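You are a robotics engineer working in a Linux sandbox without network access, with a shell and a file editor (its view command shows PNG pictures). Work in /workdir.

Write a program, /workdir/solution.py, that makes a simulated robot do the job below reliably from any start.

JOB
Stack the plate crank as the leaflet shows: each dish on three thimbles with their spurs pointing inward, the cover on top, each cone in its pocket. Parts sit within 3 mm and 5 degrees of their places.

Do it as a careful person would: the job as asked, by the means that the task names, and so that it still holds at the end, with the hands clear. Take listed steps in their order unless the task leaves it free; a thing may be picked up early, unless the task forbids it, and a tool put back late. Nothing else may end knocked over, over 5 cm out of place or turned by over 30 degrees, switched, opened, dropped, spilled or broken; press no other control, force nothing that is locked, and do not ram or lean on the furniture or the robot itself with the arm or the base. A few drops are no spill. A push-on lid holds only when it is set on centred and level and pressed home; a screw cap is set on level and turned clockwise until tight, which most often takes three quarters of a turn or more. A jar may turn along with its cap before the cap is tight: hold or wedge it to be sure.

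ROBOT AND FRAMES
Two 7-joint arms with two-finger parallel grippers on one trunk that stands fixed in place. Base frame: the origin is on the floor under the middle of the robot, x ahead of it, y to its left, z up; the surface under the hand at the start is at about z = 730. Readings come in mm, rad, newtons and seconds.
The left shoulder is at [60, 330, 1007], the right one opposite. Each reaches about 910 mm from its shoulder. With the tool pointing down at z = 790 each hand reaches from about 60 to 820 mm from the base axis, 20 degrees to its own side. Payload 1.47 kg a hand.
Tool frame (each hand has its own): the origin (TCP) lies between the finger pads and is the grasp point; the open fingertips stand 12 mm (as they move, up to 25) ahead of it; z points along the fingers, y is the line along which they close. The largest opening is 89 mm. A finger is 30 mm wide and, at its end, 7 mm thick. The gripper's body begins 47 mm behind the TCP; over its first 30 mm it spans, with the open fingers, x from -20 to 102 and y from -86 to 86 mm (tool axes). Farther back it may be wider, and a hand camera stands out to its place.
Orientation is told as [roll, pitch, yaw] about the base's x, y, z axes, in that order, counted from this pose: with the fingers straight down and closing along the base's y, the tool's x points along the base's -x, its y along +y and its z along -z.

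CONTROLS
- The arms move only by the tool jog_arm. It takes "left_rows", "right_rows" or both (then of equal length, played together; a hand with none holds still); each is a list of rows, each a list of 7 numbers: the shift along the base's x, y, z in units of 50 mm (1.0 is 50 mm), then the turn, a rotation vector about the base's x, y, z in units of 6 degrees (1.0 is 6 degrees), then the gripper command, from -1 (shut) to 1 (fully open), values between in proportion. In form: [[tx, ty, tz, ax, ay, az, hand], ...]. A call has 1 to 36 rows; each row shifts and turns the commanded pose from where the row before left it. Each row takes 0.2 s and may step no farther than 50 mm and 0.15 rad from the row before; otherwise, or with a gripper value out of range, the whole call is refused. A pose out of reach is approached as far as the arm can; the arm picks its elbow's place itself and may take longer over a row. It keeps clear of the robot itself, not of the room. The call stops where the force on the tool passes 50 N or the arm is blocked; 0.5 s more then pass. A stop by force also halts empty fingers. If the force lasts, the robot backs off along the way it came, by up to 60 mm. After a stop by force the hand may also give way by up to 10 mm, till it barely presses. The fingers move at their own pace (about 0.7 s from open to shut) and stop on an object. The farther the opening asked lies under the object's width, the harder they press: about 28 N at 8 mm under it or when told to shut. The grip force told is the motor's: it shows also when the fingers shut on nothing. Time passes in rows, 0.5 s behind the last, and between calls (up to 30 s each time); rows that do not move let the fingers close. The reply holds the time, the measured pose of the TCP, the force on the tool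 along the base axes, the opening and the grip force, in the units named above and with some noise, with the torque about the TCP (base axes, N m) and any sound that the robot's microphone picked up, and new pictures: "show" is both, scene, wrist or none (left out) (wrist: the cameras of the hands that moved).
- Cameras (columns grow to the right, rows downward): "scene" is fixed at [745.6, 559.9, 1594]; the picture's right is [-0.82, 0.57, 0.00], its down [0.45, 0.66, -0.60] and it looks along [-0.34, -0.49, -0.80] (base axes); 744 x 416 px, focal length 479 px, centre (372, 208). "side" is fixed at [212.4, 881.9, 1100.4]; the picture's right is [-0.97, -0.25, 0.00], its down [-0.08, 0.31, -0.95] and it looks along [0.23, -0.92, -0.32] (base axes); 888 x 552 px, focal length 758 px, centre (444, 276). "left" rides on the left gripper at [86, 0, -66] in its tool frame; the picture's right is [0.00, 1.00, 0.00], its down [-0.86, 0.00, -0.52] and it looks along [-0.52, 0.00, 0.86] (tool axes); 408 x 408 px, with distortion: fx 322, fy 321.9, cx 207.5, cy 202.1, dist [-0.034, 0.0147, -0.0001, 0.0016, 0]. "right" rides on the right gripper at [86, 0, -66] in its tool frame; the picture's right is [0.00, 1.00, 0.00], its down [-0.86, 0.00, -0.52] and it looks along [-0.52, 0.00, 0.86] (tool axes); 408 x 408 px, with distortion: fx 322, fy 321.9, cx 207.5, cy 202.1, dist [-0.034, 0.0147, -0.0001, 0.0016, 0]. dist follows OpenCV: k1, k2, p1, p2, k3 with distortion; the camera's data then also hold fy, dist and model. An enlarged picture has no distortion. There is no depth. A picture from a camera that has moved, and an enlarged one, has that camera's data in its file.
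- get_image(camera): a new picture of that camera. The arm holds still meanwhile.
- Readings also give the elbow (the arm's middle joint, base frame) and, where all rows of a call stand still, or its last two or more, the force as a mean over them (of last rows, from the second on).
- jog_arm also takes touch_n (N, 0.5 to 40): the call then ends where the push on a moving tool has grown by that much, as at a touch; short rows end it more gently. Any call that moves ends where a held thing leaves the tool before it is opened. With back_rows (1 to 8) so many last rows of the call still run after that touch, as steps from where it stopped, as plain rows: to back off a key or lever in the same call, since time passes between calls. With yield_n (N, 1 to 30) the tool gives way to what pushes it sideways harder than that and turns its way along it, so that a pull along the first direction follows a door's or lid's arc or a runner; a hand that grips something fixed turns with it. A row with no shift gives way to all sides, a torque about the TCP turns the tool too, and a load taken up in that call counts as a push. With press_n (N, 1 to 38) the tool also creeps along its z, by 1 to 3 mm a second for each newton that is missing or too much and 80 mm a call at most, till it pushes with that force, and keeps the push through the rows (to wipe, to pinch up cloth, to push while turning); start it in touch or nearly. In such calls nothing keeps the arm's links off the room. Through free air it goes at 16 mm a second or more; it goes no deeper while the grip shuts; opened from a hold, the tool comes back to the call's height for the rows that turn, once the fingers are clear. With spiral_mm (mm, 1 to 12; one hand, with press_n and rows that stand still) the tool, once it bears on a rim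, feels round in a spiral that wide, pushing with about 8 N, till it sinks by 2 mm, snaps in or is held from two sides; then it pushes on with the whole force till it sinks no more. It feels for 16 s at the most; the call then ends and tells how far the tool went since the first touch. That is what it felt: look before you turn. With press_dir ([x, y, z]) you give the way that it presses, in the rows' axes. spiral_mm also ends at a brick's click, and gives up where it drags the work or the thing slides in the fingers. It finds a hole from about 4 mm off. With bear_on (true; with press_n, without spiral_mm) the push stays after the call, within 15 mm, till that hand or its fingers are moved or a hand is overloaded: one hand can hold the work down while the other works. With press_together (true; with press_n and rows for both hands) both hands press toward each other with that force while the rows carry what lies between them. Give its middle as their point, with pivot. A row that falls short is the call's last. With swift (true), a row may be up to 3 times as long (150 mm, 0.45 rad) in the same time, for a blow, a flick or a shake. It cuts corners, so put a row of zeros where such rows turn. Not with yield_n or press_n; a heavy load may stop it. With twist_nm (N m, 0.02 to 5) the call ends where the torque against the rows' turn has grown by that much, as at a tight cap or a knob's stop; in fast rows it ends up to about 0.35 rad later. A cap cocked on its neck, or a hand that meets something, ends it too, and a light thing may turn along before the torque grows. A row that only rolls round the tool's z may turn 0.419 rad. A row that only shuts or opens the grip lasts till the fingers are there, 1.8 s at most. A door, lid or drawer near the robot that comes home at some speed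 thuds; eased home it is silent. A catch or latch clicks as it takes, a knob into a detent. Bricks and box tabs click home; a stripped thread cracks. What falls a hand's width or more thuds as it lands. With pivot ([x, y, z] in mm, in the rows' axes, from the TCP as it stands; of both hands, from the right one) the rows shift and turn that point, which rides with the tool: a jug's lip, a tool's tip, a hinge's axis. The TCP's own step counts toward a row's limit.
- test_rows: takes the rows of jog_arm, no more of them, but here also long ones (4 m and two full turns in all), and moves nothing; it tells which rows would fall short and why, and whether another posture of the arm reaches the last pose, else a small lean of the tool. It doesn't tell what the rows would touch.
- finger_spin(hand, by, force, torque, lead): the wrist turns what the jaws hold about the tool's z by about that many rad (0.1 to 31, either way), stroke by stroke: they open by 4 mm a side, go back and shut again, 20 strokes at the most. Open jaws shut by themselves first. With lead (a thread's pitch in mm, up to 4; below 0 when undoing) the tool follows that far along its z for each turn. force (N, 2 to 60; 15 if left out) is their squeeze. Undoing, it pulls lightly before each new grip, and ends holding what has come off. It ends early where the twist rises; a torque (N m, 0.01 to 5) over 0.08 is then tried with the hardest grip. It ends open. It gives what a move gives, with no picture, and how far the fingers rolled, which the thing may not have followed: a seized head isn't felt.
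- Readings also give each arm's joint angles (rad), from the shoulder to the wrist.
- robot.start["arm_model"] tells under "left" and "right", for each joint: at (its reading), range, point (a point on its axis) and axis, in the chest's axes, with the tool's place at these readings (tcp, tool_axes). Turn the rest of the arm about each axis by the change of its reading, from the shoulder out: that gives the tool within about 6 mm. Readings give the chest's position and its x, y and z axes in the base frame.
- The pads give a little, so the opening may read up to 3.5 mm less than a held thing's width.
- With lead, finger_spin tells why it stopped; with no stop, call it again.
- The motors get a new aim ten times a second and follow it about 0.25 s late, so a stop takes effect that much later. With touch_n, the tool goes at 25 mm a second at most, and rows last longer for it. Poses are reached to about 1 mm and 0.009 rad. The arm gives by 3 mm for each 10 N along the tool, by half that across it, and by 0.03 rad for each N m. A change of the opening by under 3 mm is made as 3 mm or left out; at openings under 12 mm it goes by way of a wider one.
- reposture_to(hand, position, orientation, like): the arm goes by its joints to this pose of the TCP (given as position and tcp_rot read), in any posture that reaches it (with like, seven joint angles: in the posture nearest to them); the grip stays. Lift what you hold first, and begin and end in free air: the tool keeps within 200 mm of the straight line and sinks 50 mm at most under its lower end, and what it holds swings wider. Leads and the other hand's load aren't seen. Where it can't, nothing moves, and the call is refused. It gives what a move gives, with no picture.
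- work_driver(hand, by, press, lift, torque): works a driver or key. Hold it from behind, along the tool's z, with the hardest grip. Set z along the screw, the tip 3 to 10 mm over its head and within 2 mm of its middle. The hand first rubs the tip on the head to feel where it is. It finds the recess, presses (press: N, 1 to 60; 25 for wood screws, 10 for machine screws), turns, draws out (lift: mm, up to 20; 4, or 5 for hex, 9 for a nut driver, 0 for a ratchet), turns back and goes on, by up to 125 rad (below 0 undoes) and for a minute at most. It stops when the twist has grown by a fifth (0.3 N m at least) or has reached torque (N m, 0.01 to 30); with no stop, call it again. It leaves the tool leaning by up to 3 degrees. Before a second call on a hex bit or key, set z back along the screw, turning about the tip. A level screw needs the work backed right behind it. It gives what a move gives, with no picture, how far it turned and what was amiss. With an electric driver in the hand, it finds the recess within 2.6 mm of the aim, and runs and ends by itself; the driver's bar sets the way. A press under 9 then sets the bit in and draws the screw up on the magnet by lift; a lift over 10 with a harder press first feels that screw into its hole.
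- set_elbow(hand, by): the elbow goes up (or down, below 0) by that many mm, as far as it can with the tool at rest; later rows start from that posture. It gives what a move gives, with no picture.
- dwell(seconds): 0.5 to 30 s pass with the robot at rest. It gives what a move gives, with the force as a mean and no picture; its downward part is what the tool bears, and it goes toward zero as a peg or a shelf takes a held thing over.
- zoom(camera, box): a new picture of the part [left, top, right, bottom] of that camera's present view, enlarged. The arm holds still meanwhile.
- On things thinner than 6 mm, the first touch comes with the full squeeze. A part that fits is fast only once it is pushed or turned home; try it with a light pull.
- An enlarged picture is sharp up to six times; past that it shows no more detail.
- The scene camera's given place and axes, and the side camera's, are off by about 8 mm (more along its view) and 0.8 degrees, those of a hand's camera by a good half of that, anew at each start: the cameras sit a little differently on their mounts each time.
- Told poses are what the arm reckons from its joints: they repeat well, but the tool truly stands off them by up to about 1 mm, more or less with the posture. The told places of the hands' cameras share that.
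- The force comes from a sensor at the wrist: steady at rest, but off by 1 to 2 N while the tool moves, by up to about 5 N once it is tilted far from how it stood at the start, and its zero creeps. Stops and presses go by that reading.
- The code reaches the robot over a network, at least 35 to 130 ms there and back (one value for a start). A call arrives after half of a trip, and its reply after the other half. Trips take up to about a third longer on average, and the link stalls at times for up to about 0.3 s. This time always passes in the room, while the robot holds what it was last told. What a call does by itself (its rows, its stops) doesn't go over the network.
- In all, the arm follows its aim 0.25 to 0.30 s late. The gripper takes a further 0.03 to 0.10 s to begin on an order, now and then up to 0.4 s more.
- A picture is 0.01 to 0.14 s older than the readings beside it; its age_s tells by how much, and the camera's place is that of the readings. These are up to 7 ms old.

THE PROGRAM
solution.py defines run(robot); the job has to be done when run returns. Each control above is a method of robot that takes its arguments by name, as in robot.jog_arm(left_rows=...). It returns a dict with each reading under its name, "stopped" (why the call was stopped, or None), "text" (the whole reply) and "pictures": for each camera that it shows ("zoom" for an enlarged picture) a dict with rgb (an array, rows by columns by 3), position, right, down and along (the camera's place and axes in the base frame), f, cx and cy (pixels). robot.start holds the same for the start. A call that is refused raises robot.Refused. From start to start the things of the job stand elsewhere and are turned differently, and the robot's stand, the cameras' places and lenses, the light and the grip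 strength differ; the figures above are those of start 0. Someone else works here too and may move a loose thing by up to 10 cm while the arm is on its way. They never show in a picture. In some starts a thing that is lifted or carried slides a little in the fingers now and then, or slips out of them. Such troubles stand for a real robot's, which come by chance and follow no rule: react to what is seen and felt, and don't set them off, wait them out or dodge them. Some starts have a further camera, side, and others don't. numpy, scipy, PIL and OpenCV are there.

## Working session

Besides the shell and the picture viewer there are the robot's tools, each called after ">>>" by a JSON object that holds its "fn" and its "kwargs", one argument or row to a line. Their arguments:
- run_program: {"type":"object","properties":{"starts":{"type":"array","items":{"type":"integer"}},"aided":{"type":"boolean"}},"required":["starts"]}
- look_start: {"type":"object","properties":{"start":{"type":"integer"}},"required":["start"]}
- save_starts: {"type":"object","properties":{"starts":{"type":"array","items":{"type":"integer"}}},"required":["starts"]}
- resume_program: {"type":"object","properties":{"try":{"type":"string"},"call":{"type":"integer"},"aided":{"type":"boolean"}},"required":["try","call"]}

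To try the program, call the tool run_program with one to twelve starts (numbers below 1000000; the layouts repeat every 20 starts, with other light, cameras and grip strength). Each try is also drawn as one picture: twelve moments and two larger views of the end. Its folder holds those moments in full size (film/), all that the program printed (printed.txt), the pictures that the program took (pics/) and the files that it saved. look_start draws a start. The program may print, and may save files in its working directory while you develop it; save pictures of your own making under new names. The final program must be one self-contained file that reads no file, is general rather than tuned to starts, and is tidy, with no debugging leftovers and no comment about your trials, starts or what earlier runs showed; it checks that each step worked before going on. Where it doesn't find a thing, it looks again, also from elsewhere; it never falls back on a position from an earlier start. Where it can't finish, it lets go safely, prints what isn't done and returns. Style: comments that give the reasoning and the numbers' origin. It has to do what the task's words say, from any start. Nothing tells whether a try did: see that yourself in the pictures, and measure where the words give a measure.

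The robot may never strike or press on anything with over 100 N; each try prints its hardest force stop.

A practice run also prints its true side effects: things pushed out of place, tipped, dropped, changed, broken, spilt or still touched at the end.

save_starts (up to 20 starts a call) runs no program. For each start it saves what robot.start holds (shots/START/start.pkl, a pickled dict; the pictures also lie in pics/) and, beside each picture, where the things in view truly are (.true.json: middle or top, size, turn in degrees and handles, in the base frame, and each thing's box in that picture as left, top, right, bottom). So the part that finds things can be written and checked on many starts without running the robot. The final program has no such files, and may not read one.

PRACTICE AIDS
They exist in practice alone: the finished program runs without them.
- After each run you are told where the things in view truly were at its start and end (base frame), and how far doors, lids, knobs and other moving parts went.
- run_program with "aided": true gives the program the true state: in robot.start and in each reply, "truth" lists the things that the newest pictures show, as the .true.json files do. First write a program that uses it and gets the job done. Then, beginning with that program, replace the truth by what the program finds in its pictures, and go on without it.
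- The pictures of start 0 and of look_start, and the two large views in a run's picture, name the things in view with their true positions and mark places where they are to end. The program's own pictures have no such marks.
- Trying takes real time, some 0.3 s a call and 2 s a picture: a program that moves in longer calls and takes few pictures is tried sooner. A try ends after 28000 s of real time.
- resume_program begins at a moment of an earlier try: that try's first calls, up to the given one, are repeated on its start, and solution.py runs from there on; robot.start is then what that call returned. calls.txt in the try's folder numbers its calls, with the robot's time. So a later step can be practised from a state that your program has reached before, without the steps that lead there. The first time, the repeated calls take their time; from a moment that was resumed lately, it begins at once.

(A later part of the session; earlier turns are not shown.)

```bash
cd /workdir && ls src dev && wc -l src/* && cat src/40_hand.py
```

```text
dev:
debug.py
dropm.py
drops.py
ease.py
endm.py
ends.py
explib.py
explibq.py
f.sh
faults.py
fit2.py
fit3.py
fitdims.py
hand.py
leaf.py
lib.py
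mkres.py
ml.py
mz.py
ortho.py
stress.py
sub.py
survey_run.py
t1.py
t10.py
t11.py
t12.py
t13.py
t2.py
t20.py
t3.py
t4.py
t5.py
t6.py
t7.py
t8.py
t9.py

src:
00_head.py
10_geometry.py
20_models.py
30_vision.py
40_hand.py
50_bench.py
60_grasps.py
70_job.py
   35 src/00_head.py
  186 src/10_geometry.py
  157 src/20_models.py
  349 src/30_vision.py
  216 src/40_hand.py
  214 src/50_bench.py
  146 src/60_grasps.py
  606 src/70_job.py
 1909 total

# ----------------------------------------------------------------------------------------------
# Moving a hand
# ----------------------------------------------------------------------------------------------

DOWN = np.diag([-1.0, 1.0, -1.0])       # the tool's axes at zero roll, pitch and yaw
OPEN = 89.0
# From the arm's model: this point of the tool frame is level with the wrist's bend, 76 mm beside it.
WRIST = (0, 0, -247)
FOLDED, STRETCHED = 135.0, 635.0        # from there to the shoulder; the arm's own limits are 131 and 649


class Trouble(Exception):
    """A step didn't work; the message says what was seen or felt."""


class Stuck(Exception):
    """The job can't go on."""


def tool_pose(at, yaw, lean=(0.0, 0.0, 0.0)):
    """Fingers down, turned by yaw about the vertical, then tipped by the rotation vector `lean`."""
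    return pose(at, turn_by(lean) @ about('z', yaw) @ DOWN)


def yaw_and_lean(tool):
    """The reverse of tool_pose."""
    axis = np.cross(-UP, tool[:3, 2])
    lean = axis * np.arctan2(norm(axis), -tool[2, 2]) / (norm(axis) + 1e-12)
    return yaw_of(turn_by(-lean) @ tool[:3, :3] @ DOWN), lean


class Hand:
    """One arm with its gripper and camera."""

    def __init__(self, robot, side):
        self.robot, self.side = robot, side
        self.sign = 1 if side == 'left' else -1
        start = robot.start
        self.shoulder = np.add(start['chest position'], start['arm_model'][side]['point'][1])
        self.offset = np.zeros(3)       # added to told positions, so that both arms agree on the base
        self.cast = np.zeros(2)         # of its camera's colours
        self.command = 1.0              # the gripper's
        self.read(start)
        self.aim = self.pose            # the commanded pose, from which the next rows count
        self.lens = start['pictures'][side]
        self.told_mount = inv(self.pose) @ camera_pose(self.lens)
        self.mount, self.mount_doubt = self.told_mount, 4.0     # the camera in the tool frame; mm

    def call(self, control, **arguments):
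        try:
            return getattr(self.robot, control)(**arguments)
        except self.robot.Refused as refusal:
            raise Trouble(f'the robot refused {control} ({refusal})') from refusal

    def read(self, reply):
        """Takes in a reply's readings; returns why the call was stopped, if it was."""
        def own(name):
            return reply[f'{self.side}_{name}']
        turn = Rotation.from_euler('xyz', own('tcp_rot')).as_matrix() @ DOWN
        self.pose = pose(self.offset + own('position'), turn)
        self.opening, self.force = own('opening'), np.array(own('wrist_force'))
        self.last_joint, self.elbow = np.degrees(own('joint angles')[6]), np.array(own('elbow'))
        return reply['stopped']

    def shift(self, by):
        """Corrects where the hand is believed to be."""
        self.offset = self.offset + by
        self.pose, self.aim = pose(by) @ self.pose, pose(by) @ self.aim

    def bearing(self, at):
        """The direction from the shoulder to a point."""
        return heading(at[:2] - self.shoulder[:2])

    def twist(self, tool):
        """The last joint's angle, near enough: 0 with the camera on the side away from the shoulder."""
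        return wrap(yaw_and_lean(tool)[0] - self.bearing(tool[:3, 3]) - 180)

    def stretch(self, tool):
        """From the shoulder to the wrist's bend."""
        x, y, z = moved(inv(tool), self.shoulder) - WRIST
        return np.hypot(np.hypot(x, y) - 76, z)

    def strain(self, tool):
        """How awkward a pose is for the arm: 0 for an easy one, infinite for one not to be tried."""
        twist, stretch = abs(self.twist(tool)), self.stretch(tool)
        lean = np.degrees(norm(yaw_and_lean(tool)[1]))
        # The last joint ends at 175 degrees; a leaning hand needs the margin. Leaning farther, the
        # gripper's body would lie on the table.
        if twist > 152 or not FOLDED < stretch < STRETCHED or lean > 66:
            return np.inf
        return (max(0, twist - 90) / 50) ** 2 + (max(0, stretch - 540) / 70) ** 2 + (lean / 30) ** 2

    def above(self, tool, z):
        """The tool pose lifted to this height, or as near to it as the arm reaches."""
        poses = [lifted(tool, mm) for mm in np.linspace(z - tool[2, 3], 0, 10)]
        return next((at for at in poses if self.stretch(at) < STRETCHED), tool)

    def path(self, start, goal, shares):
        """Poses on the straight way between two, never turning through the last joint's stop."""
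        a, b = (np.r_[tool[:3, 3], self.twist(tool), yaw_and_lean(tool)[1]] for tool in (start, goal))
        if start is self.aim:
            # Close to the stop, only the joint's own reading tells which side of it the hand is on.
            a[3] = self.sign * self.last_joint + wrap(a[3] - self.sign * self.last_joint)
        states = [a + (b - a) * share for share in shares]
        return [tool_pose(s[:3], s[3] + self.bearing(s) + 180, s[4:]) for s in states]

    def rows(self, goals, stride=45.0, turn=0.14):
        """Rows through these poses; the steps stay a little under a row's limits, 50 mm and 0.15 rad."""
        rows = []
        for start, goal in zip([self.aim] + goals, goals):
            def steps(shares):
                path = self.path(start, goal, shares)
                return np.array([step_between(*pair) for pair in zip(path, path[1:])])

            shift = norm(goal[:3, 3] - start[:3, 3])
            angle = 16 * norm(steps(np.linspace(0, 1, 17))[:, 3:], axis=1).max()
            # A short last step, 3 mm or one degree, lets the arm come to rest before the call ends.
            last = 1 / max(shift / min(3, stride), np.degrees(angle), 1)
            count = int(np.ceil(max(shift / stride, angle / turn) * (1 - last))) if last < 0.5 else 0
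            shares = np.r_[np.linspace(0, 1 - last, count + 1), 1]
            rows += [[*step[:3] / 50, *np.degrees(step[3:]) / 6, self.command] for step in steps(shares)]
        return np.array(rows).tolist()

    def jog(self, rows, **options):
        """Plays the rows, 36 a call; returns why they were stopped, if they were."""
        for first in range(0, len(rows), 36):
            part = rows[first:first + 36]
            stopped = self.read(self.call('jog_arm', **{f'{self.side}_rows': part}, **options))
            for row in part:
                self.aim = nudged(self.aim, np.r_[np.multiply(row[:3], 50), np.radians(row[3:6]) * 6])
            # The arm rests up to 1 mm off its aim, anew after each move. Counting from the reading
            # would pass that on to the next move, so the reading only draws the aim toward it,
            # unless the arm has missed by about twice its precision.
            miss = step_between(self.aim, self.pose)
            fell_short = stopped or norm(miss[:3]) > 2 or norm(miss[3:]) > 0.015
            self.aim = nudged(self.aim, miss * (1 if fell_short else 0.3))
            if stopped:
                return stopped
        return None

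    def raise_elbow(self):
        """The elbow drifts sideways as the hand moves, toward the wall and the first joint's stop."""
        wrist, elbow = moved(self.pose, WRIST) - self.shoulder, self.elbow - self.shoulder
        if abs(np.cross(wrist, elbow)[2]) > 60 * norm(wrist[:2]):       # 60 mm out of the upright plane
            self.read(self.call('set_elbow', hand=self.side, by=400))
            self.aim = self.pose

    def can_follow(self, goals):
        """Whether the arm reaches all along this way. Nothing moves, so the rows may be long."""
        reply = self.call('test_rows', **{f'{self.side}_rows': self.rows(goals, 500, 0.8)[:36]})
        return not reply.get(f'{self.side} hand would fall short')

    def move(self, goal, opening=None, exact=True):
        """A move through free air; the fingers go to `opening` on the way.

        An `exact` one has failed if it misses by four times the arm's precision.
        """
        if opening is not None:
            self.set_command(opening)
        stopped = self.jog(self.rows([goal]))
        miss = step_between(self.pose, goal)
        if stopped or exact and (norm(miss[:3]) > 4 or norm(miss[3:]) > 0.04):
            raise Trouble(f'the {self.side} hand ended {norm(miss[:3]):.0f} mm from its goal'
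                          f' ({stopped or "out of reach"})')

    def feel(self, goal, newtons, stride):
        """A slow move that ends at a touch; returns whether there was one.

        The force reads up to 2 N off on the way, so 3 N is the lightest touch that can be trusted.
        Without a touch the hand has to arrive, or a part might be let go in mid air; rubbing and
        the arm's give account for up to 6 mm.
        """
        touched = bool(self.jog(self.rows([goal], stride), touch_n=newtons))
        miss = norm(goal[:3, 3] - self.pose[:3, 3])
        if not touched and miss > 6:
            raise Trouble(f'the {self.side} hand ended {miss:.0f} mm from its goal without a touch')
        return touched

    def press_down(self, newtons, shift):
        """Presses down while shifting sideways; the still rows give a steady reading of the force."""
        rows = [[*step / 50, 0, 0, 0, self.command] for step in (shift, *np.zeros((3, 3)))]
        self.jog(np.array(rows).tolist(), press_n=newtons, press_dir=[0, 0, -1])

    def set_command(self, opening):
        """The opening is linear in the command, from -0.6 mm (pressed shut) to 89 mm."""
        self.command = float(np.clip((opening + 0.6) / 44.8 - 1, -1, 1))

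    def fingers(self, opening):
        self.set_command(opening)
        self.jog([[0.0] * 6 + [self.command]])

    def facing(self, point, distance, yaw, tip=0.0):
        """The tool pose that has the point in mid picture, with the hand tipped about the jaws' line."""
        turn = about('z', yaw) @ DOWN @ about('y', tip)
        return pose(point - turn @ moved(self.told_mount, (0, 0, distance)), turn)

    def look(self, points=None, margin=8.0):
        """A view of these points and `margin` mm round them, or the camera's whole view.

        Even that is taken as an enlarged picture, since those are free of distortion.
        """
        size = self.lens['rgb'].shape[0]
        box = [0, 0, size, size]
        if points is not None:
            local = moved(inv(self.pose @ self.mount), points)
            depth = np.maximum(local[:, 2:], 30)
            lens = self.lens
            pixels = lens['f'] * local[:, :2] / depth + (lens['cx'], lens['cy'])
            low, high = np.clip(pixels.min(0), 0, size), np.clip(pixels.max(0), 0, size)
            # Enlarging past four times adds blur and grain rather than detail.
            half = int(np.clip((high - low).max() / 2 + margin * lens['f'] / depth.mean(), size // 8, size // 2))
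            u, v = np.clip((low + high) / 2, half, size - half).astype(int).tolist()
            box = [u - half, v - half, u + half, v + half]
        return View(self, self.call('zoom', camera=self.side, box=box)['pictures']['zoom'])
```

```bash
cd /workdir && cat src/70_job.py
```

```text
# ----------------------------------------------------------------------------------------------
# The job
# ----------------------------------------------------------------------------------------------

# Parts and places are looked at from this height over the final pose: there the tips are clear of
# the tallest part, and the camera is still near enough to measure to half a millimetre.
HOVER = 45.0
# How far a part goes down in touch with others: a peg, the columns round a dish, a pocket.
TRAVEL_IN = {'thimble': 9.0, 'dish': 30.0, 'cover': 9.0, 'cone': 6.0}
# How much lower a part may hang after sliding in the fingers; a dish then tips about its wall.
SAG = {'thimble': 8.0, 'dish': 35.0, 'cover': 8.0, 'cone': 8.0}
# Shares of matched edges. An edge between faces that are lit alike doesn't show, so a right fit
# matches only a half to four fifths of them; a wrong one matches a third at best.
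CLEAR = 0.4         # tells by itself that a part is there
FAIR = 0.3          # will do for a large thing, or where the grip or a touch tells so too


def leaflet_steps():
    """Each part in the leaflet's order, with its place in the base's frame."""
    for tier, colour in enumerate(DISHES):
        z = PLATE_TOP + tier * TIER
        for x, y, _ in COLUMNS:
            yield Thing('thimble', flat(x, y, z, heading((-x, -y))))
        yield Thing('dish', flat(z=z + SPUR_TOP), colour)
    yield Thing('cover', flat(z=PLATE_TOP + len(DISHES) * TIER))
    for (x, y, _), colour in zip(POCKETS, CONES):
        yield Thing('cone', flat(x, y, PLATE_TOP), colour)


def levelled(at):
    """The base lies flat on the board, whatever a fit makes of its height and tilt."""
    return flat(*at[:2, 3], BOARD_Z, yaw_of(at))


def misfit(thing, goal, views, others, yaws):
    """How far a part sits from its goal, in mm and degrees; infinitely far if it doesn't show there."""
    spin = 0.01 if thing.kind == 'dish' else 4
    share = best_fit(thing, [goal @ flat(yaw=yaw) for yaw in yaws], views, doubt(1.5, 0.8, 1.5, spin), others, 3)
    if share < FAIR or not rightly_coloured(thing, views):
        return np.inf, np.inf
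    error = step_between(goal, thing.pose)
    return norm(error[:3]), np.degrees(norm(error[3:]))


class Job:
    def __init__(self, robot):
        self.right, self.left = Hand(robot, 'right'), Hand(robot, 'left')
        self.hand = self.left           # the one at work; the other one waits at its own side
        self.bench = Bench()
        self.steps = list(leaflet_steps())
        self.held = None                # the part in the hand, with its pose in the tool frame
        self.width = 0.0                # of the held part between the jaws
        self.sag = 0.0                  # how much lower than believed it may hang
        self.attempt = None             # the tool pose that is being tried
        self.shunned = []               # those that have failed in this step

    @property
    def to_do(self):
        return [step for step in self.steps if step not in self.bench.stacked]

    # ---- Getting about ----

    def travel(self, goal, opening=None, exact=True):
        """Up, across and down, crossing as low as keeps hand and load 20 mm from everything."""
        hand = self.hand
        bodies = [(hand_shape(round(max(hand.opening, opening or 0))), np.eye(4))]
        if self.held:
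            bodies += [(self.held.shape, pose((0, 0, sag)) @ self.held.pose) for sag in (0, self.sag)]
        lowest = max(hand.pose[2, 3], goal[2, 3])
        for height in lowest + np.arange(0, 300, 25) if self.bench.base else [lowest]:
            up, over = hand.above(hand.pose, height), hand.above(goal, height)
            # The way is checked every 25 mm or 15 degrees, less than a finger's width.
            count = 2 + int(apart(up, over) / 25 + abs(hand.twist(up) - hand.twist(over)) / 15)
            if not self.bench.base or all(self.bench.gaps(shape, tool @ at).min() >= 20 for shape, at in bodies
                                          for tool in hand.path(up, over, np.linspace(0, 1, count))):
                break
        if up[2, 3] > hand.pose[2, 3] + 3:
            hand.move(up, exact=False)
        # The elbow can swing out as far as the hand travels, and the side wall may be only 280 mm from
        # the shoulder; so it is set right every 170 mm at least.
        legs = 1 + int(apart(up, over) / 170)
        halts = hand.path(hand.aim, over, np.arange(1, legs) / legs)
        for k, tool in enumerate(halts + [over] * int(over[2, 3] > goal[2, 3] + 3) + [goal]):
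            hand.raise_elbow()
            hand.move(tool, opening, exact and k >= len(halts))

    def park(self):
        """Beside the board's end and well above it, out of the other arm's way."""
        at = np.array([350.0, 470.0 * self.hand.sign, 1000.0])
        if norm(self.hand.pose[:3, 3] - at) > 30:
            self.travel(tool_pose(at, self.hand.bearing(at) + 180), exact=False)

    def use(self, hand):
        if hand is not self.hand:
            self.park()
            self.hand = hand

    def look_down(self, x, y, height=350.0):
        """The camera is mounted at 31 degrees to the fingers; tipped by that, it looks straight down."""
        self.travel(self.hand.facing((x, y, BOARD_Z), height, 180, 31), None if self.held else OPEN, exact=False)
        return self.hand.look()

    # ---- Finding things ----

    def sweep(self, hand, shift=0.0):
        """Views from 350 mm, 440 mm wide: most of this hand's side of the table shows in two or more."""
        self.use(hand)
        ys = (-40, -260, -480) if hand is self.right else (370, 150)
        return [self.look_down(x + shift / 2, y + shift)
                for k, y in enumerate(ys) for x in (370, 600)[::-1 if k % 2 else 1]]

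    def views_round(self, point):
        """Three views about 120 mm apart, which together tell heights; kept within easy reach."""
        x, y = np.clip(point[0], 320, 620), point[1]
        return [self.look_down(x + dx, y + dy, 330) for dx, dy in ((-40, -70), (60, 0), (-40, 70))]

    def calibrate(self, turn):
        """Ties this hand and its camera to the base: by one touch, and by four views, turned by this much."""
        hand, base = self.hand, self.bench.base
        middle = base.pose[:3, 3]
        # The shut tips touch the plate between its pegs. A miss of over 4 mm is no error of the
        # arm, but the board or a peg.
        plate = tool_pose(middle + (0, 0, PLATE_TOP + fingertips(0)), hand.bearing(middle) + 60)
        self.travel(lifted(plate, 60), 0)
        hand.move(lifted(plate, 10))
        touched = hand.feel(lifted(plate, -8), 3, 1.5)
        error = plate[2, 3] - hand.pose[2, 3]
        hand.move(lifted(plate, 60))
        if not touched or abs(error) > 4:
            raise Trouble('the base is not where it was seen')
        hand.shift((0, 0, error))
        # An error of the mount turns with the hand while the base doesn't, and the two distances
        # tell its shift from its tilt.
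        views = []
        for twist, distance in ((-140, 270), (-60, 210), (60, 270), (140, 210)):
            yaw = hand.bearing(middle) + 180 + twist + turn
            tool = hand.facing(moved(base.pose, (20, 0, PLATE_TOP)), distance, yaw)
            self.travel(tool, OPEN, exact=False)
            views.append(hand.look())
        seen = base.at(base.pose)
        share, pixels = fit_mount(seen, views)
        if share < CLEAR or pixels > 3:         # twice what the arm's error of 1 mm makes
            hand.mount = hand.told_mount
            raise Trouble('the views of the base disagree')
        hand.mount_doubt = 1.0
        # The rack's bare ceramic serves as a grey card.
        rack = moved(seen.pose, [[(98, y, 21) for y in range(-60, 61, 5)]])
        hand.cast = hand.cast + np.median(np.vstack([view.tint(rack)[0] for view in views]), 0) - TINTS['ceramic']
        # Each arm's told positions are up to about 1 mm off; the second one adopts the first one's.
        if hand is self.left and apart(seen.pose, base.pose) < 5:
            hand.shift(base.pose[:3, 3] - seen.pose[:3, 3])
        else:
            base.pose = levelled(seen.pose)

    def find_base(self, views):
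        """Before calibration the camera may be 15 mm off along its view, hence three heights."""
        share, base = max((find_one('base', views, WORK_AREA, range(0, 360, 5), BOARD_Z + dz, 8)
                           for dz in (0, -12, 12)), key=lambda found: found[0])
        if share < FAIR:
            raise Trouble("the base doesn't show")
        self.bench.base = self.bench.base or base
        self.bench.move_stack(levelled(base.pose))

    def tie_to_base(self, views):
        """Finds the base and calibrates on it; the base may be moved meanwhile, so this may take several tries."""
        bench = self.bench
        for shift in (0, 60, -60, 30):
            try:
                if not bench.base:
                    self.find_base(self.sweep(self.hand, shift) if shift else views)
                elif shift:
                    self.find_base(self.views_round(bench.base.middle + (shift / 2, 0, 0)))
                self.calibrate(shift / 6)
                return
            except Trouble as trouble:
                print(f'Looking again: {trouble}.')
        raise Stuck("the base can't be found")

    def find_leaflet(self):
        """The hands have to keep clear of it. It's seen slantwise from over the board, to take it all in."""
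        hand, y = self.hand, self.bench.base.pose[1, 3]
        for shift in (-90, -200, 20):
            self.travel(hand.facing((750, y + shift, 860), 420, hand.bearing((500, y)) - 35, -12), exact=False)
            share, leaflet = find_one('leaflet', [hand.look()], BEHIND_BOARD, np.arange(-15, 15.1, 1.5), TABLE_Z, 15)
            if share > CLEAR:
                return leaflet
        print('No leaflet shows behind the board.')
        return None

    def survey(self):
        """Finds the base, the leaflet, the board and the parts."""
        bench, views = self.bench, self.sweep(self.right)
        self.tie_to_base(views)
        bench.leaflet = self.find_leaflet()
        views += self.sweep(self.left)
        self.tie_to_base(views)
        for shift in (0, 70, -70):
            if shift:
                views = self.sweep(self.right, shift) + self.sweep(self.left, shift)
            # The board lies along the table's edge; 0.75 degrees move its ends by 6 mm, within a fit's reach.
            share, board = find_one('board', views, WORK_AREA, np.arange(-9, 9.1, 0.75), TABLE_Z, 8)
            if share > FAIR:
                break
        else:
            raise Stuck("the board can't be found")
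        bench.board = board
        # Fallen parts are slow to search for; that is done when a part is missed.
        bench.take_stock(views, WORK_AREA, fallen=False, leniency=0.65)

    def look_round(self, point):
        """A part isn't where it was: it may have been moved by 100 mm, or have fallen near here."""
        self.bench.take_stock(self.views_round(point), area_round(point))

    def candidates(self, wanted):
        """The parts that would do. The nearest to the stack go first, while the stack is still low.

        If none is known, the whole table is searched again, each time from other places.
        """
        for shift in (0, 70, -70, None):
            parts = [t for t in self.bench.loose if (t.kind, t.colour) == (wanted.kind, wanted.colour)]
            if parts:
                return sorted(parts, key=lambda t: (not t.sure, apart(t.pose, self.bench.base.pose)))
            if shift is not None:
                views = self.sweep(self.right, shift) + self.sweep(self.left, shift)
                self.bench.take_stock(views, WORK_AREA, leniency=0.65)
        raise Stuck(f'no {wanted} can be found')

    def look_aslant(self, thing, twist):
        """A view of a part from one side, from as near as the hand has room."""
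        hand = self.hand
        for distance in (170, 220, 270, 330):
            tool = hand.facing(thing.middle, distance, hand.bearing(thing.middle) + 180 + twist)
            if crowding(self.bench, tool, 40, None, 15) < np.inf:
                break
        self.travel(tool, 40, exact=False)
        return hand.look(thing.corners, 20)

    def sight(self, thing, grasp):
        """Measures a loose part from close by. How it is turned may have been misjudged from afar."""
        if thing.rest is UPRIGHT:
            self.travel(lifted(thing.pose @ grasp.tool, HOVER), grasp.opening)
            views, spread = [self.hand.look(thing.corners, 14)], self.bench.settle(thing)
            guesses = [thing.pose @ flat(yaw=yaw) for yaw in (range(0, 360, 20) if thing.kind in SMALL else [0])]
        else:
            # A fallen part may be propped on something, and it takes two views to tell its height.
            views, spread = [self.look_aslant(thing, twist) for twist in (-110, 110)], doubt(3, 4, 6, 8)
            guesses = [thing.pose] + [thing.spot @ pose(turn=about('z', yaw) @ about('y', slope)) @ rest
                                      for yaw in (0, 180) for slope in (0, -15, 15) for rest in RESTS[thing.kind][1:]]
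        share = best_fit(thing, guesses, views, spread, self.bench.standing(thing), 6)
        if share < CLEAR or not rightly_coloured(thing, views):
            self.bench.loose.remove(thing)
            self.bench.mirages.append(thing.at(guesses[0]))
            self.look_round(thing.middle)
            raise Trouble(f"the {thing} isn't where it was seen")

    def measure_stack(self, views, others):
        """The stack as these views have it, which takes out the arm's error in this posture."""
        bench = self.bench
        still, pushed = ([thing.at(thing.pose) for thing in bench.stack] for _ in range(2))
        share, length = fit(still, views, doubt(1.2, 0.7, 0.05, 0.4), others, 3)
        # The base is loose, too. It has been pushed if a fit that may roam matches far better; such a
        # fit gains up to 0.13 from the columns' play alone, and 0.35 or more from a real push.
        fit(pushed, views, doubt(6, 0.7, 0.05, 2), others, 12)
        roaming, _ = fit(pushed, views, doubt(3, 0.7, 0.05, 1.5), others, 4)
        stack, share = (pushed, roaming) if roaming > max(share, FAIR) + 0.15 else (still, share)
        if share < FAIR or length < 60:
            self.find_base(self.views_round(bench.base.middle))
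            raise Trouble("the stack isn't where it was seen")
        if not alike(bench.base.pose, stack[0].pose, doubt(2.5, 5, 1, 2)):      # more than the arm errs
            bench.move_stack(levelled(stack[0].pose))
        return stack

    # ---- Handling parts ----

    def reaches(self, hand, poses):
        self.use(hand)                  # or the other arm might count as being in the way
        return hand.can_follow(poses)

    def plan(self, thing, goals, placing, check_reach=True):
        """The best move to one of the goals, or None. Changing hands takes time, so it costs a little."""
< truncated lines 282-308 >
...urn move
        finally:
            self.bench.loose.append(thing)
        return None

    def choose(self, parts, goals):
        """The first part that the hands can take, the move, and whether it ends in the part's place."""
        for thing in parts:
            move = thing.rest is UPRIGHT and self.plan(thing, goals, True)
            if move:
                return thing, move, True
            move = self.plan_stop(thing, goals)
            if move:
                return thing, move, False
        self.look_round(parts[0].middle)
        raise Trouble(f'the hands have no way to take the {parts[0]}')

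    def take(self, parts, goals):
        """Picks one of the parts up; returns the pose to take it to, and whether that is its place."""
        for _ in range(4):
            thing, move, direct = self.choose(parts, goals)
            self.use(move.hand)
            hand, grasp, thing.pose = move.hand, move.grasp, move.start
            self.attempt = thing.pose @ grasp.tool
            self.sight(thing, grasp)
            tool = thing.pose @ grasp.tool
            # The plan holds if the part is about where it was thought to be; else it's made anew.
            if (alike(move.start, thing.pose, doubt(5, 5, 6, 10))
                    and crowding(self.bench, tool, grasp.opening, thing, 3) < np.inf):
                break
        else:
            raise Trouble(f"the {thing} doesn't show the same way twice")
        self.attempt, upright = tool, thing.rest is UPRIGHT
        if not upright:
            self.travel(lifted(tool, HOVER), grasp.opening)
        hand.move(lifted(tool, HOVER - 8))      # across first, while the tips are clear of the part
        # A fallen part lies so low that the tips should all but touch the ground.
        if hand.feel(tool if upright else lifted(tool, -1), 5, 3) and hand.pose[2, 3] > tool[2, 3] + 2:
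            raise Trouble(f'the fingers met something {hand.pose[2, 3] - tool[2, 3]:.0f} mm above the {thing}')
        hand.fingers(0)
        self.width, self.sag = grasp.width, SAG[thing.kind]
        if not self.gripping():
            width = hand.opening
            hand.fingers(grasp.opening)
            raise Trouble(f'the jaws closed to {width:.0f} mm on the {thing}')
        self.bench.loose.remove(thing)
        self.held = thing.at(inv(hand.pose) @ thing.pose)
        self.held.pose[1, 3] = inv(grasp.tool)[1, 3]        # the jaws centre what they grip
        self.attempt = None                     # a part that slips out now is no fault of the grasp
        hand.move(lifted(hand.pose, 25))
        self.attempt = move.goal @ grasp.tool
        return move.goal, direct

    def gripping(self):
        """The pads give, so the opening may read up to 3.5 mm under the part's width."""
        return -4.5 < self.hand.opening - self.width < 3

    def confirm_grip(self):
        if not self.gripping():
            raise Trouble(f'the {self.held} left the fingers')

    def measure_held(self, view):
        """Where the part sits in the fingers now: it may have shifted in them since it was taken."""
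        tool = view.tool
        thing = self.held.at(tool @ self.held.pose)
        # The pads fix it best across them. A cone's flat side fixes its yaw, and a dish's doesn't show.
        spin = {'dish': 0.01, 'cone': 0.6}.get(thing.kind, 4)
        spread = np.r_[1.5, 0.8, 1, np.radians([0.7, 2, spin])]
        share = best_fit(thing, [thing.pose], [view], spread, (), 3, tool[:3, :3])
        strayed = norm(step_between(self.held.pose, inv(tool) @ thing.pose)[:5] / spread[:5]) > 2.5

        def unlikeliness(at):
            """A part slides out of the pads more readily than across them or round in them."""
            step = step_between(inv(tool) @ thing.pose, inv(tool) @ at)
            return 0.012 * norm(step[:2]) + 0.003 * abs(step[2]) + 0.012 * np.degrees(norm(step[3:]))

        # A slide keeps to the plane of the pads, and turns the part about their middle, 15 mm past
        # the TCP. The farther it would be, the clearer it has to show; but no more than a plain fit
        # that has itself strayed by 2.5 times its spread.
        slid = thing.at(thing.pose)
        guesses = [tool @ pose((x, 0, z + 15), about('y', angle)) @ pose((0, 0, -15)) @ self.held.pose
                   for x, z, angle in itertools.product((0, -6, 6), (0, 4, 8), (0, -12, 12))]
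        gain = best_fit(slid, guesses, [view], spread * (3, 1, 4, 1, 4, 2), (), 5, tool[:3, :3], unlikeliness) - share
        if gain > 0.03 * (not strayed):
            thing.pose = slid.pose
            share = best_fit(thing, [thing.pose], [view], spread, (), 2, tool[:3, :3])
        if share < FAIR:
            raise Trouble(f"the {thing} doesn't show properly in the fingers")
        self.held.pose = inv(tool) @ thing.pose
        return thing

    def aim(self, goal):
        """From above the goal, measures part and stack in one view; returns the goal and the tool's pose."""
        hand = self.hand
        place = inv(self.bench.base.pose) @ goal
        tool = goal @ inv(self.held.pose)
        for _ in range(4):
            above = lifted(tool, HOVER)
            if apart(above, hand.pose) < 25:
                hand.move(above)
            else:
                self.travel(above)
            view = hand.look(np.vstack([moved(hand.pose, self.held.corners), self.held.at(goal).corners]), 22)
            thing = self.measure_held(view)
            goal = self.measure_stack([view], [thing])[0].pose @ place
            before, tool = tool, goal @ inv(self.held.pose)
            on_bench = self.bench.base.pose @ place @ inv(self.held.pose)
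            if crowding(self.bench, on_bench, self.width + 8, None, 1.5) == np.inf:
                raise Trouble(f'the {thing} has shifted too far in the fingers')
            # A small correction is made on the way down; after a larger one it's worth a new look.
            if alike(before, tool, doubt(4, 4, 4, 6)):
                return goal, tool
        raise Trouble(f'the {self.held} keeps shifting in the fingers')

    def ease_in(self, tool, unloaded):
        """Works the held part home if it has caught on a peg's taper or a pocket's chamfer.

        The slope pushes it toward the middle with about half the downward force. The hand follows
        that push in steps of the fit's play, 0.7 mm, so the light base isn't dragged along.
        """
        hand, shift = self.hand, np.zeros(3)
        for _ in range(6):
            if not (2 < hand.pose[2, 3] - tool[2, 3] < TRAVEL_IN[self.held.kind] + 1.5 and self.gripping()):
                return
            hand.press_down(5, shift)
            push = (hand.force - unloaded) * (1, 1, 0)
            shift = 0.7 * push / max(norm(push), 1.0)

    def put(self, goal):
        """Lowers the held part till it is felt to rest at the right height, and lets go."""
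        hand, kind = self.hand, self.held.kind
        for _ in range(3):
            seat, tool = self.aim(goal)
            hand.fingers(0)                     # for a fresh reading: time has passed over the picture
            self.confirm_grip()
            unloaded = hand.force
            if hand.feel(lifted(tool, TRAVEL_IN[kind] + 6), 6, 5):
                raise Trouble(f'the {self.held} met something above its place')
            # A dish is held by one side and would tip on its spurs, so it stops just above them. The
            # others are pushed home lightly, aiming low by the arm's error and what it gives.
            touched = hand.feel(lifted(tool, 0.2 if kind == 'dish' else -2.5), 3, 1.5)
            if touched and kind != 'dish':
                self.ease_in(tool, unloaded)
            self.confirm_grip()
            # Over half way in, a part that only rubs drops home once the fingers open.
            proud = touched * (hand.pose[2, 3] - tool[2, 3])
            if proud < 3:
                return self.let_go(seat)
            print(f'The {self.held} stopped {proud:.1f} mm above its seat; aiming again.')
        raise Trouble(f"the {self.held} won't go home")

    def set_down(self, stop):
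        """Lets the held part go just above the board: a push could squeeze a cone's spire out of the pads."""
        tool = stop @ inv(self.held.pose)
        self.bench.bad_spots.append(stop[:3, 3])        # until it has worked
        self.travel(lifted(tool, HOVER + self.sag))
        if self.hand.feel(lifted(tool, 8 + self.sag), 6, 5):
            raise Trouble(f'the {self.held} met something above the board')
        self.hand.feel(lifted(tool, 1.8), 3, 2)
        self.confirm_grip()
        self.bench.bad_spots.pop()
        self.let_go(stop)

    def let_go(self, at):
        """Opens by only 5 mm a side, to spare the neighbours. The part is loose until it's been checked."""
        thing, self.held = self.held.at(at), None
        self.bench.loose.append(thing)
        self.hand.fingers(self.width + 10)
        self.hand.move(lifted(self.hand.pose, HOVER), exact=False)
        return thing

    def check(self, thing, place):
        """Looks whether the part has stayed in its place.

        Of the 3 mm and 5 degrees allowed, 0.9 mm and 2 degrees are kept back for the error of measuring.
        """
        views = [self.hand.look(thing.corners, 25)]
        stack = self.measure_stack(views, [thing])
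        shift, turn = misfit(thing, stack[0].pose @ place, views, stack, [0])
        if shift == np.inf:
            raise Trouble(f"the {thing} doesn't show in its place")
        if shift > 2.1 or turn > 3:
            raise Trouble(f'the {thing} sits {shift:.1f} mm and {turn:.1f} degrees off its place')

    def do_step(self, step):
        """Takes a part to its place, or to a spot from which it can be taken there."""
        bench = self.bench
        goals = [(0, bench.base.pose @ step.pose @ flat(yaw=yaw)) for yaw in ALIKE_IN_PLACE.get(step.kind, [0])]
        goal, direct = self.take(self.candidates(step), goals)
        if not direct:
            return self.set_down(goal)
        place = inv(bench.base.pose) @ goal
        thing = self.put(goal)
        self.check(thing, place)
        bench.loose.remove(thing)
        bench.stacked[step] = thing.at(bench.base.pose @ place)

    # ---- Putting things right ----

    def empty_hand(self):
        """What the hand still holds is set down on the board; what it has lost is looked for."""
        hand, held = self.hand, self.held
        if not held:
            return
        hand.fingers(0)
        if hand.opening < 2:                    # thinner than any part
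            self.held = None
            hand.fingers(self.width + 10)
            self.look_round(hand.pose[:3, 3])
            return
        if not self.gripping():
            # It has slid till the jaws caught its peg or spire, which ends 45 mm above the grip.
            self.width, self.sag = hand.opening + 1, 45.0

        def awkwardness(stop):
            """By preference near by and upright; a tight spot is still better than none."""
            tool = stop @ inv(held.pose)
            cost = hand.strain(tool) + apart(tool, hand.pose) / 200 + 3 * (tilt_of(stop) > 45)
            return cost if cost == np.inf else cost + min(20, crowding(self.bench, tool, self.width + 10, None))

        spots = self.bench.free_spots(held, hand.pose[:3, 3])[:6]
        if not spots:
            raise Trouble(f'the board has no room for the {held}')
        self.set_down(min((spot @ flat(yaw=yaw) @ rest for spot in spots for yaw in range(0, 360, 30)
                           for rest in RESTS[held.kind]), key=awkwardness))

    def review(self):
        """Looks the stack over; a part that has been knocked has to be set anew, and so has all above it.

        The views are from the rack's side, where the stack doesn't hide the cones.
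        """
        bench = self.bench
        views = self.views_round(moved(bench.base.pose, (60, 0, 0)))
        motion = self.measure_stack(views, bench.loose)[0].pose @ inv(bench.base.pose)

        def knocked(thing):
            if thing.kind == 'cone':            # its pocket holds it true, or not at all
                return not rightly_coloured(thing, views)
            yaws = range(0, 360, 15) if thing.kind == 'thimble' else [0]
            shift, turn = misfit(thing.at(thing.pose), motion @ thing.pose, views, bench.standing(thing), yaws)
            # Wider limits than at the check, lest a part that passed it fail now by chance.
            return shift > 2.6 or turn > 4

        undone = [step for step, thing in bench.stacked.items() if bench.uncovered(thing) and knocked(thing)]
        lowest = min((step.pose[2, 3] for step in undone if step.kind != 'cone'), default=np.inf)
        for step in [step for step in bench.stacked if step in undone or step.pose[2, 3] > lowest]:
            print(f'The {step} has to be set anew.')
            bench.loose.append(bench.stacked.pop(step))
        bench.take_stock(views, area_round(bench.base.middle))

    def stack_up(self):
        """Does the steps in their order. After each mishap, and at the end, it looks the stack over.

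        A round is one move of a part. Twenty do the job; the others are spare.
        """
        doubtful, failures = False, 0
        for _ in range(80):
            self.attempt, done = None, len(self.bench.stacked)
            try:
                self.empty_hand()
                if doubtful or not self.to_do:
                    self.review()
                strays = self.bench.strays()
                doubtful = bool(strays)         # they may hide something
                if strays:
                    self.set_down(self.take(strays, [])[0])
                elif self.to_do:
                    self.do_step(self.to_do[0])
                else:
                    return
            except Trouble as trouble:
                print(f'Trying again: {trouble}.')
                doubtful, failures = True, failures + 1
                if self.attempt is not None:
                    self.shunned.append(self.attempt)
            if len(self.bench.stacked) > done:
                failures, self.shunned = 0, []
            if failures == 12:
                break
        raise Stuck('too many tries have failed')

    def withdraw(self):
        """Sets down what is still held, trying other spots if need be, and takes the hand away."""
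        for action in [self.empty_hand] * 4 + [self.park]:
            try:
                action()
            except Trouble as trouble:
                print(f'While clearing the hands: {trouble}.')


def run(robot):
    job = Job(robot)
    try:
        job.survey()
        job.stack_up()
        print('The crank is stacked.')
    except Exception as reason:         # whatever the cause, tell what is left and clear the hands
        print(f'Stopping: {reason}. Not done:', ', '.join(map(str, job.to_do)) or 'the last check')
    job.withdraw()
```

```bash
cd /workdir && cat src/60_grasps.py
```

```text
# ----------------------------------------------------------------------------------------------
# Choosing a grasp that suits both the place where a part lies and the place where it goes
# ----------------------------------------------------------------------------------------------

# Costs only rank the options: 1 is a slight drawback, and 3 one that is worth a detour.
# tool: the tool's pose in the part's frame; width: what the jaws then hold; opening: before that.
Grasp = collections.namedtuple('Grasp', 'cost tool width opening')
Move = collections.namedtuple('Move', 'cost hand grasp start goal')


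def grasps(point, azimuth, width, play, floor, top, leans, slides=(0,), cost=0.0):
    """Level jaws on an upright line through `point`, with the camera toward `azimuth`.

    The jaws come down `play` mm clear of each side. The fingers reach down to the height `floor`
    and the gripped faces end at `top`; they have to hold at least 4 mm. The hand may lean about
    the jaws' line, and the part may sit `slide` mm off the middle of the 31 mm pads.
    """
    for lean, slide in itertools.product(leans, slides):
        turn = about('z', azimuth + 180) @ DOWN @ about('y', lean)
        height = floor + 15.5 * abs(turn[2, 0]) + slide * turn[2, 0]
        if top - height >= 4:
            lost = (height - floor) / (top - floor)
            tool = pose((*point, height) - turn @ (slide, 0, fingertips(0)), turn)
            yield Grasp(cost + 3 * lost + abs(slide) / 20, tool, width, width + 2 * play)


def placing_grasps():
    """Grasps that hold a part in a well-known pose and leave it free to go into its place."""
    table = collections.defaultdict(list)
    # A thimble: the tips stay 3 mm above the spur. With the spur about 60 degrees to one side, the
    # camera sees both it and the peg below; from 90 degrees on, a finger hides it.
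    for azimuth in range(-75, 76, 15):
        table['thimble'] += grasps((0, 0), azimuth, 22, 7, SPUR_TOP + 3, 29, (0, -15, 15, -30, 30),
                                   cost=((abs(azimuth) - 60) / 50) ** 2)
    # A dish is wider than the jaws open, so they pinch its wall. The flat inner pad meets it with
    # its edges, 37 mm from the middle, and the outer one at 45 mm. The tips stay 3 mm over its floor.
    for azimuth in (-90, 90):
        table['dish'] += grasps((41, 0), azimuth, 8, 8, 7.5, 16.5, (0, -10, 10))
    # The cover: by its knob, with the tips 3 mm above its arms.
    for azimuth in range(0, 360, 15):
        table['cover'] += grasps((0, 0), azimuth, 25.5, 7, 10.5, 25, (0, -15, 15))
    # A cone: by its foot, with the tips 2 mm above the rack. One pad lies on a slanted side, which
    # settles at 16 degrees, and the other on the far corner; or both lie on the parallel sides.
    leans, slides = (0, -8, 8, -15, 15, -22, 22, -30, 30), (0, -5, 5, -9, 9)
    for half_turn in (0, 180):
        for side in (-1, 1):
            table['cone'] += grasps((4.9, -side), half_turn + 16.1 * side, 21, 5, 7.5, 15.5, leans, slides)
        table['cone'] += grasps((0, 0), half_turn + 90, 16, 5, 7.5, 15.5, leans, slides)
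    return table


def makeshift_grasps():
    """Grasps that only serve to bring a part to a spot where a placing grasp gets at it."""
    table = collections.defaultdict(list)
    # A cone whose foot is hemmed in: by its spire, one pad on a face and one on the far edge.
    for (point, azimuth), half_turn in itertools.product((((-1, 0), 90), ((1, -2), 31), ((1, 2), -31)), (0, 180)):
        table['cone'] += grasps(point, azimuth + half_turn, 9.5, 8, 19, 57, (0, -15, 15, -30, 30), cost=2.0)
    # A fallen part: across its axis, with the tips 2 mm above the ground and clear of the spur or
    # the foot. A hand that leans toward the part's top can stand it up by leaning the other way;
    # with the camera underneath it can lean 35 degrees at most. In a tight spot: end to end.
    # Each way (azimuth, lean) has its own height on the part, at which the pads' middle crosses it.
    ways = (0, 0), (180, 0), (0, -28), (0, -35), (180, 55), (180, 62)
    for kind, width, heights in (('thimble', 22, (28, 28, 21, 18, 13, 12)), ('cone', 9.5, (34, 34, 32, 31, 27, 25))):
        for rest in RESTS[kind][1:]:
            own = [grasp for (azimuth, lean), height in zip(ways, heights)
                   for grasp in grasps(moved(rest, (0, 0, height))[:2], azimuth, width, 7, 2, 40, [lean])]
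            own += [grasp for azimuth in (-90, 90)
                    for grasp in grasps((0, 0), azimuth, 2 * SHAPES[kind].half[2], 6, 2, 40, [0], (0, -9, 9), 2.0)]
            table[kind] += [grasp._replace(tool=inv(rest) @ grasp.tool) for grasp in own]
    return table


PLACING, MAKESHIFT = placing_grasps(), makeshift_grasps()
# Turns about its own axis that leave a part as it is: where it lies, and in its place. A dish's
# grip (its +x side) has to come down between two columns, which stand at 60, 180 and 300 degrees.
ALIKE = {'dish': range(0, 360, 15)}
ALIKE_IN_PLACE = {'dish': (0, 120, 240), 'cover': (0, 120, 240)}


def crowding(bench, tool, opening, but, room=4.0):
    """How tight it is for a hand that comes straight down to this pose; infinite if it can't.

    The `room` needed covers a part's measured place (2 mm), the arm (1 mm) and the hand's model.
    From 14 mm on, more room is no better.
    """
    if bench.inside_board(moved(tool, WRIST)) < -170:       # the wall is 300 mm behind the board
        return np.inf
    shape = hand_shape(round(opening))
    # Heights are known better than outlines, so 3 mm less room will do underneath.
    gaps = bench.gaps(shape, lifted(tool, 3), but)
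    for height in (20, 45, 80):
        if gaps.min() >= room:
            gaps = np.minimum(gaps, bench.gaps(shape, lifted(tool, height), but))
    return np.sum((np.maximum(0, 14 - gaps) / 6) ** 2) if gaps.min() >= room else np.inf


def choose_move(bench, hands, thing, offered, goals, shunned, reaches):
    """The easiest way to take a part to one of the goals with one of the offered grasps, or None.

    `hands` and `goals` pair each with a cost of its own; `shunned` are tool poses that have failed,
    and none is tried a third time. `reaches`, if given, has the last word on whether a hand can
    follow a list of poses.
    """
    starts = [thing.pose @ flat(yaw=yaw) for yaw in ALIKE.get(thing.kind, [0])]
    options = []
    for (cost, hand), grasp in itertools.product(hands, offered):
        # The jaws' line has to be within 24 degrees of level, or one finger meets the ground first.
        takes, puts = ([(extra + hand.strain(at @ grasp.tool), at) for extra, at in end
                        if abs((at @ grasp.tool)[2, 1]) < 0.4] for end in ([(0, at) for at in starts], goals))
        options += [Move(cost + grasp.cost + a + b, hand, grasp, start, goal)
                    for (a, start), (b, goal) in itertools.product(takes, puts) if a + b < np.inf]
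    options.sort(key=lambda move: move.cost)
    known, out_of_reach = {}, collections.defaultdict(set)

    def tightness(move, at):
        """The further cost of one end of a move."""
        key = id(at), id(move.grasp)
        if key in out_of_reach[move.hand]:
            return np.inf
        if key not in known:
            tool = at @ move.grasp.tool
            repeats = sum(alike(tool, bad, doubt(12, 12, 10, 20)) for bad in shunned)
            known[key] = crowding(bench, tool, move.grasp.opening, thing) + 3 * repeats if repeats < 2 else np.inf
        # Where an arm has fallen short, the like poses will mostly be out of its reach as well.
        return known[key] + 0.3 * len(out_of_reach[move.hand])

    for _ in range(20):
        # The room round the hand is slow to work out, so only for options that may still win.
        best, least = None, np.inf
        for move in options:
            cost = move.cost
            if cost >= least:
                break
            cost += tightness(move, move.start)
            if cost < least and cost + tightness(move, move.goal) < least:
                best, least = move, cost + tightness(move, move.goal)
        if best is None:
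            return None
        take, put = best.start @ best.grasp.tool, best.goal @ best.grasp.tool
        way = [lifted(take, 100), take, lifted(take, 100), lifted(put, 60), put]
        if not reaches or reaches(best.hand, way):
            return best._replace(cost=least)
        end = best.goal if reaches(best.hand, way[:2]) else best.start
        out_of_reach[best.hand].add((id(end), id(best.grasp)))
    return None
```

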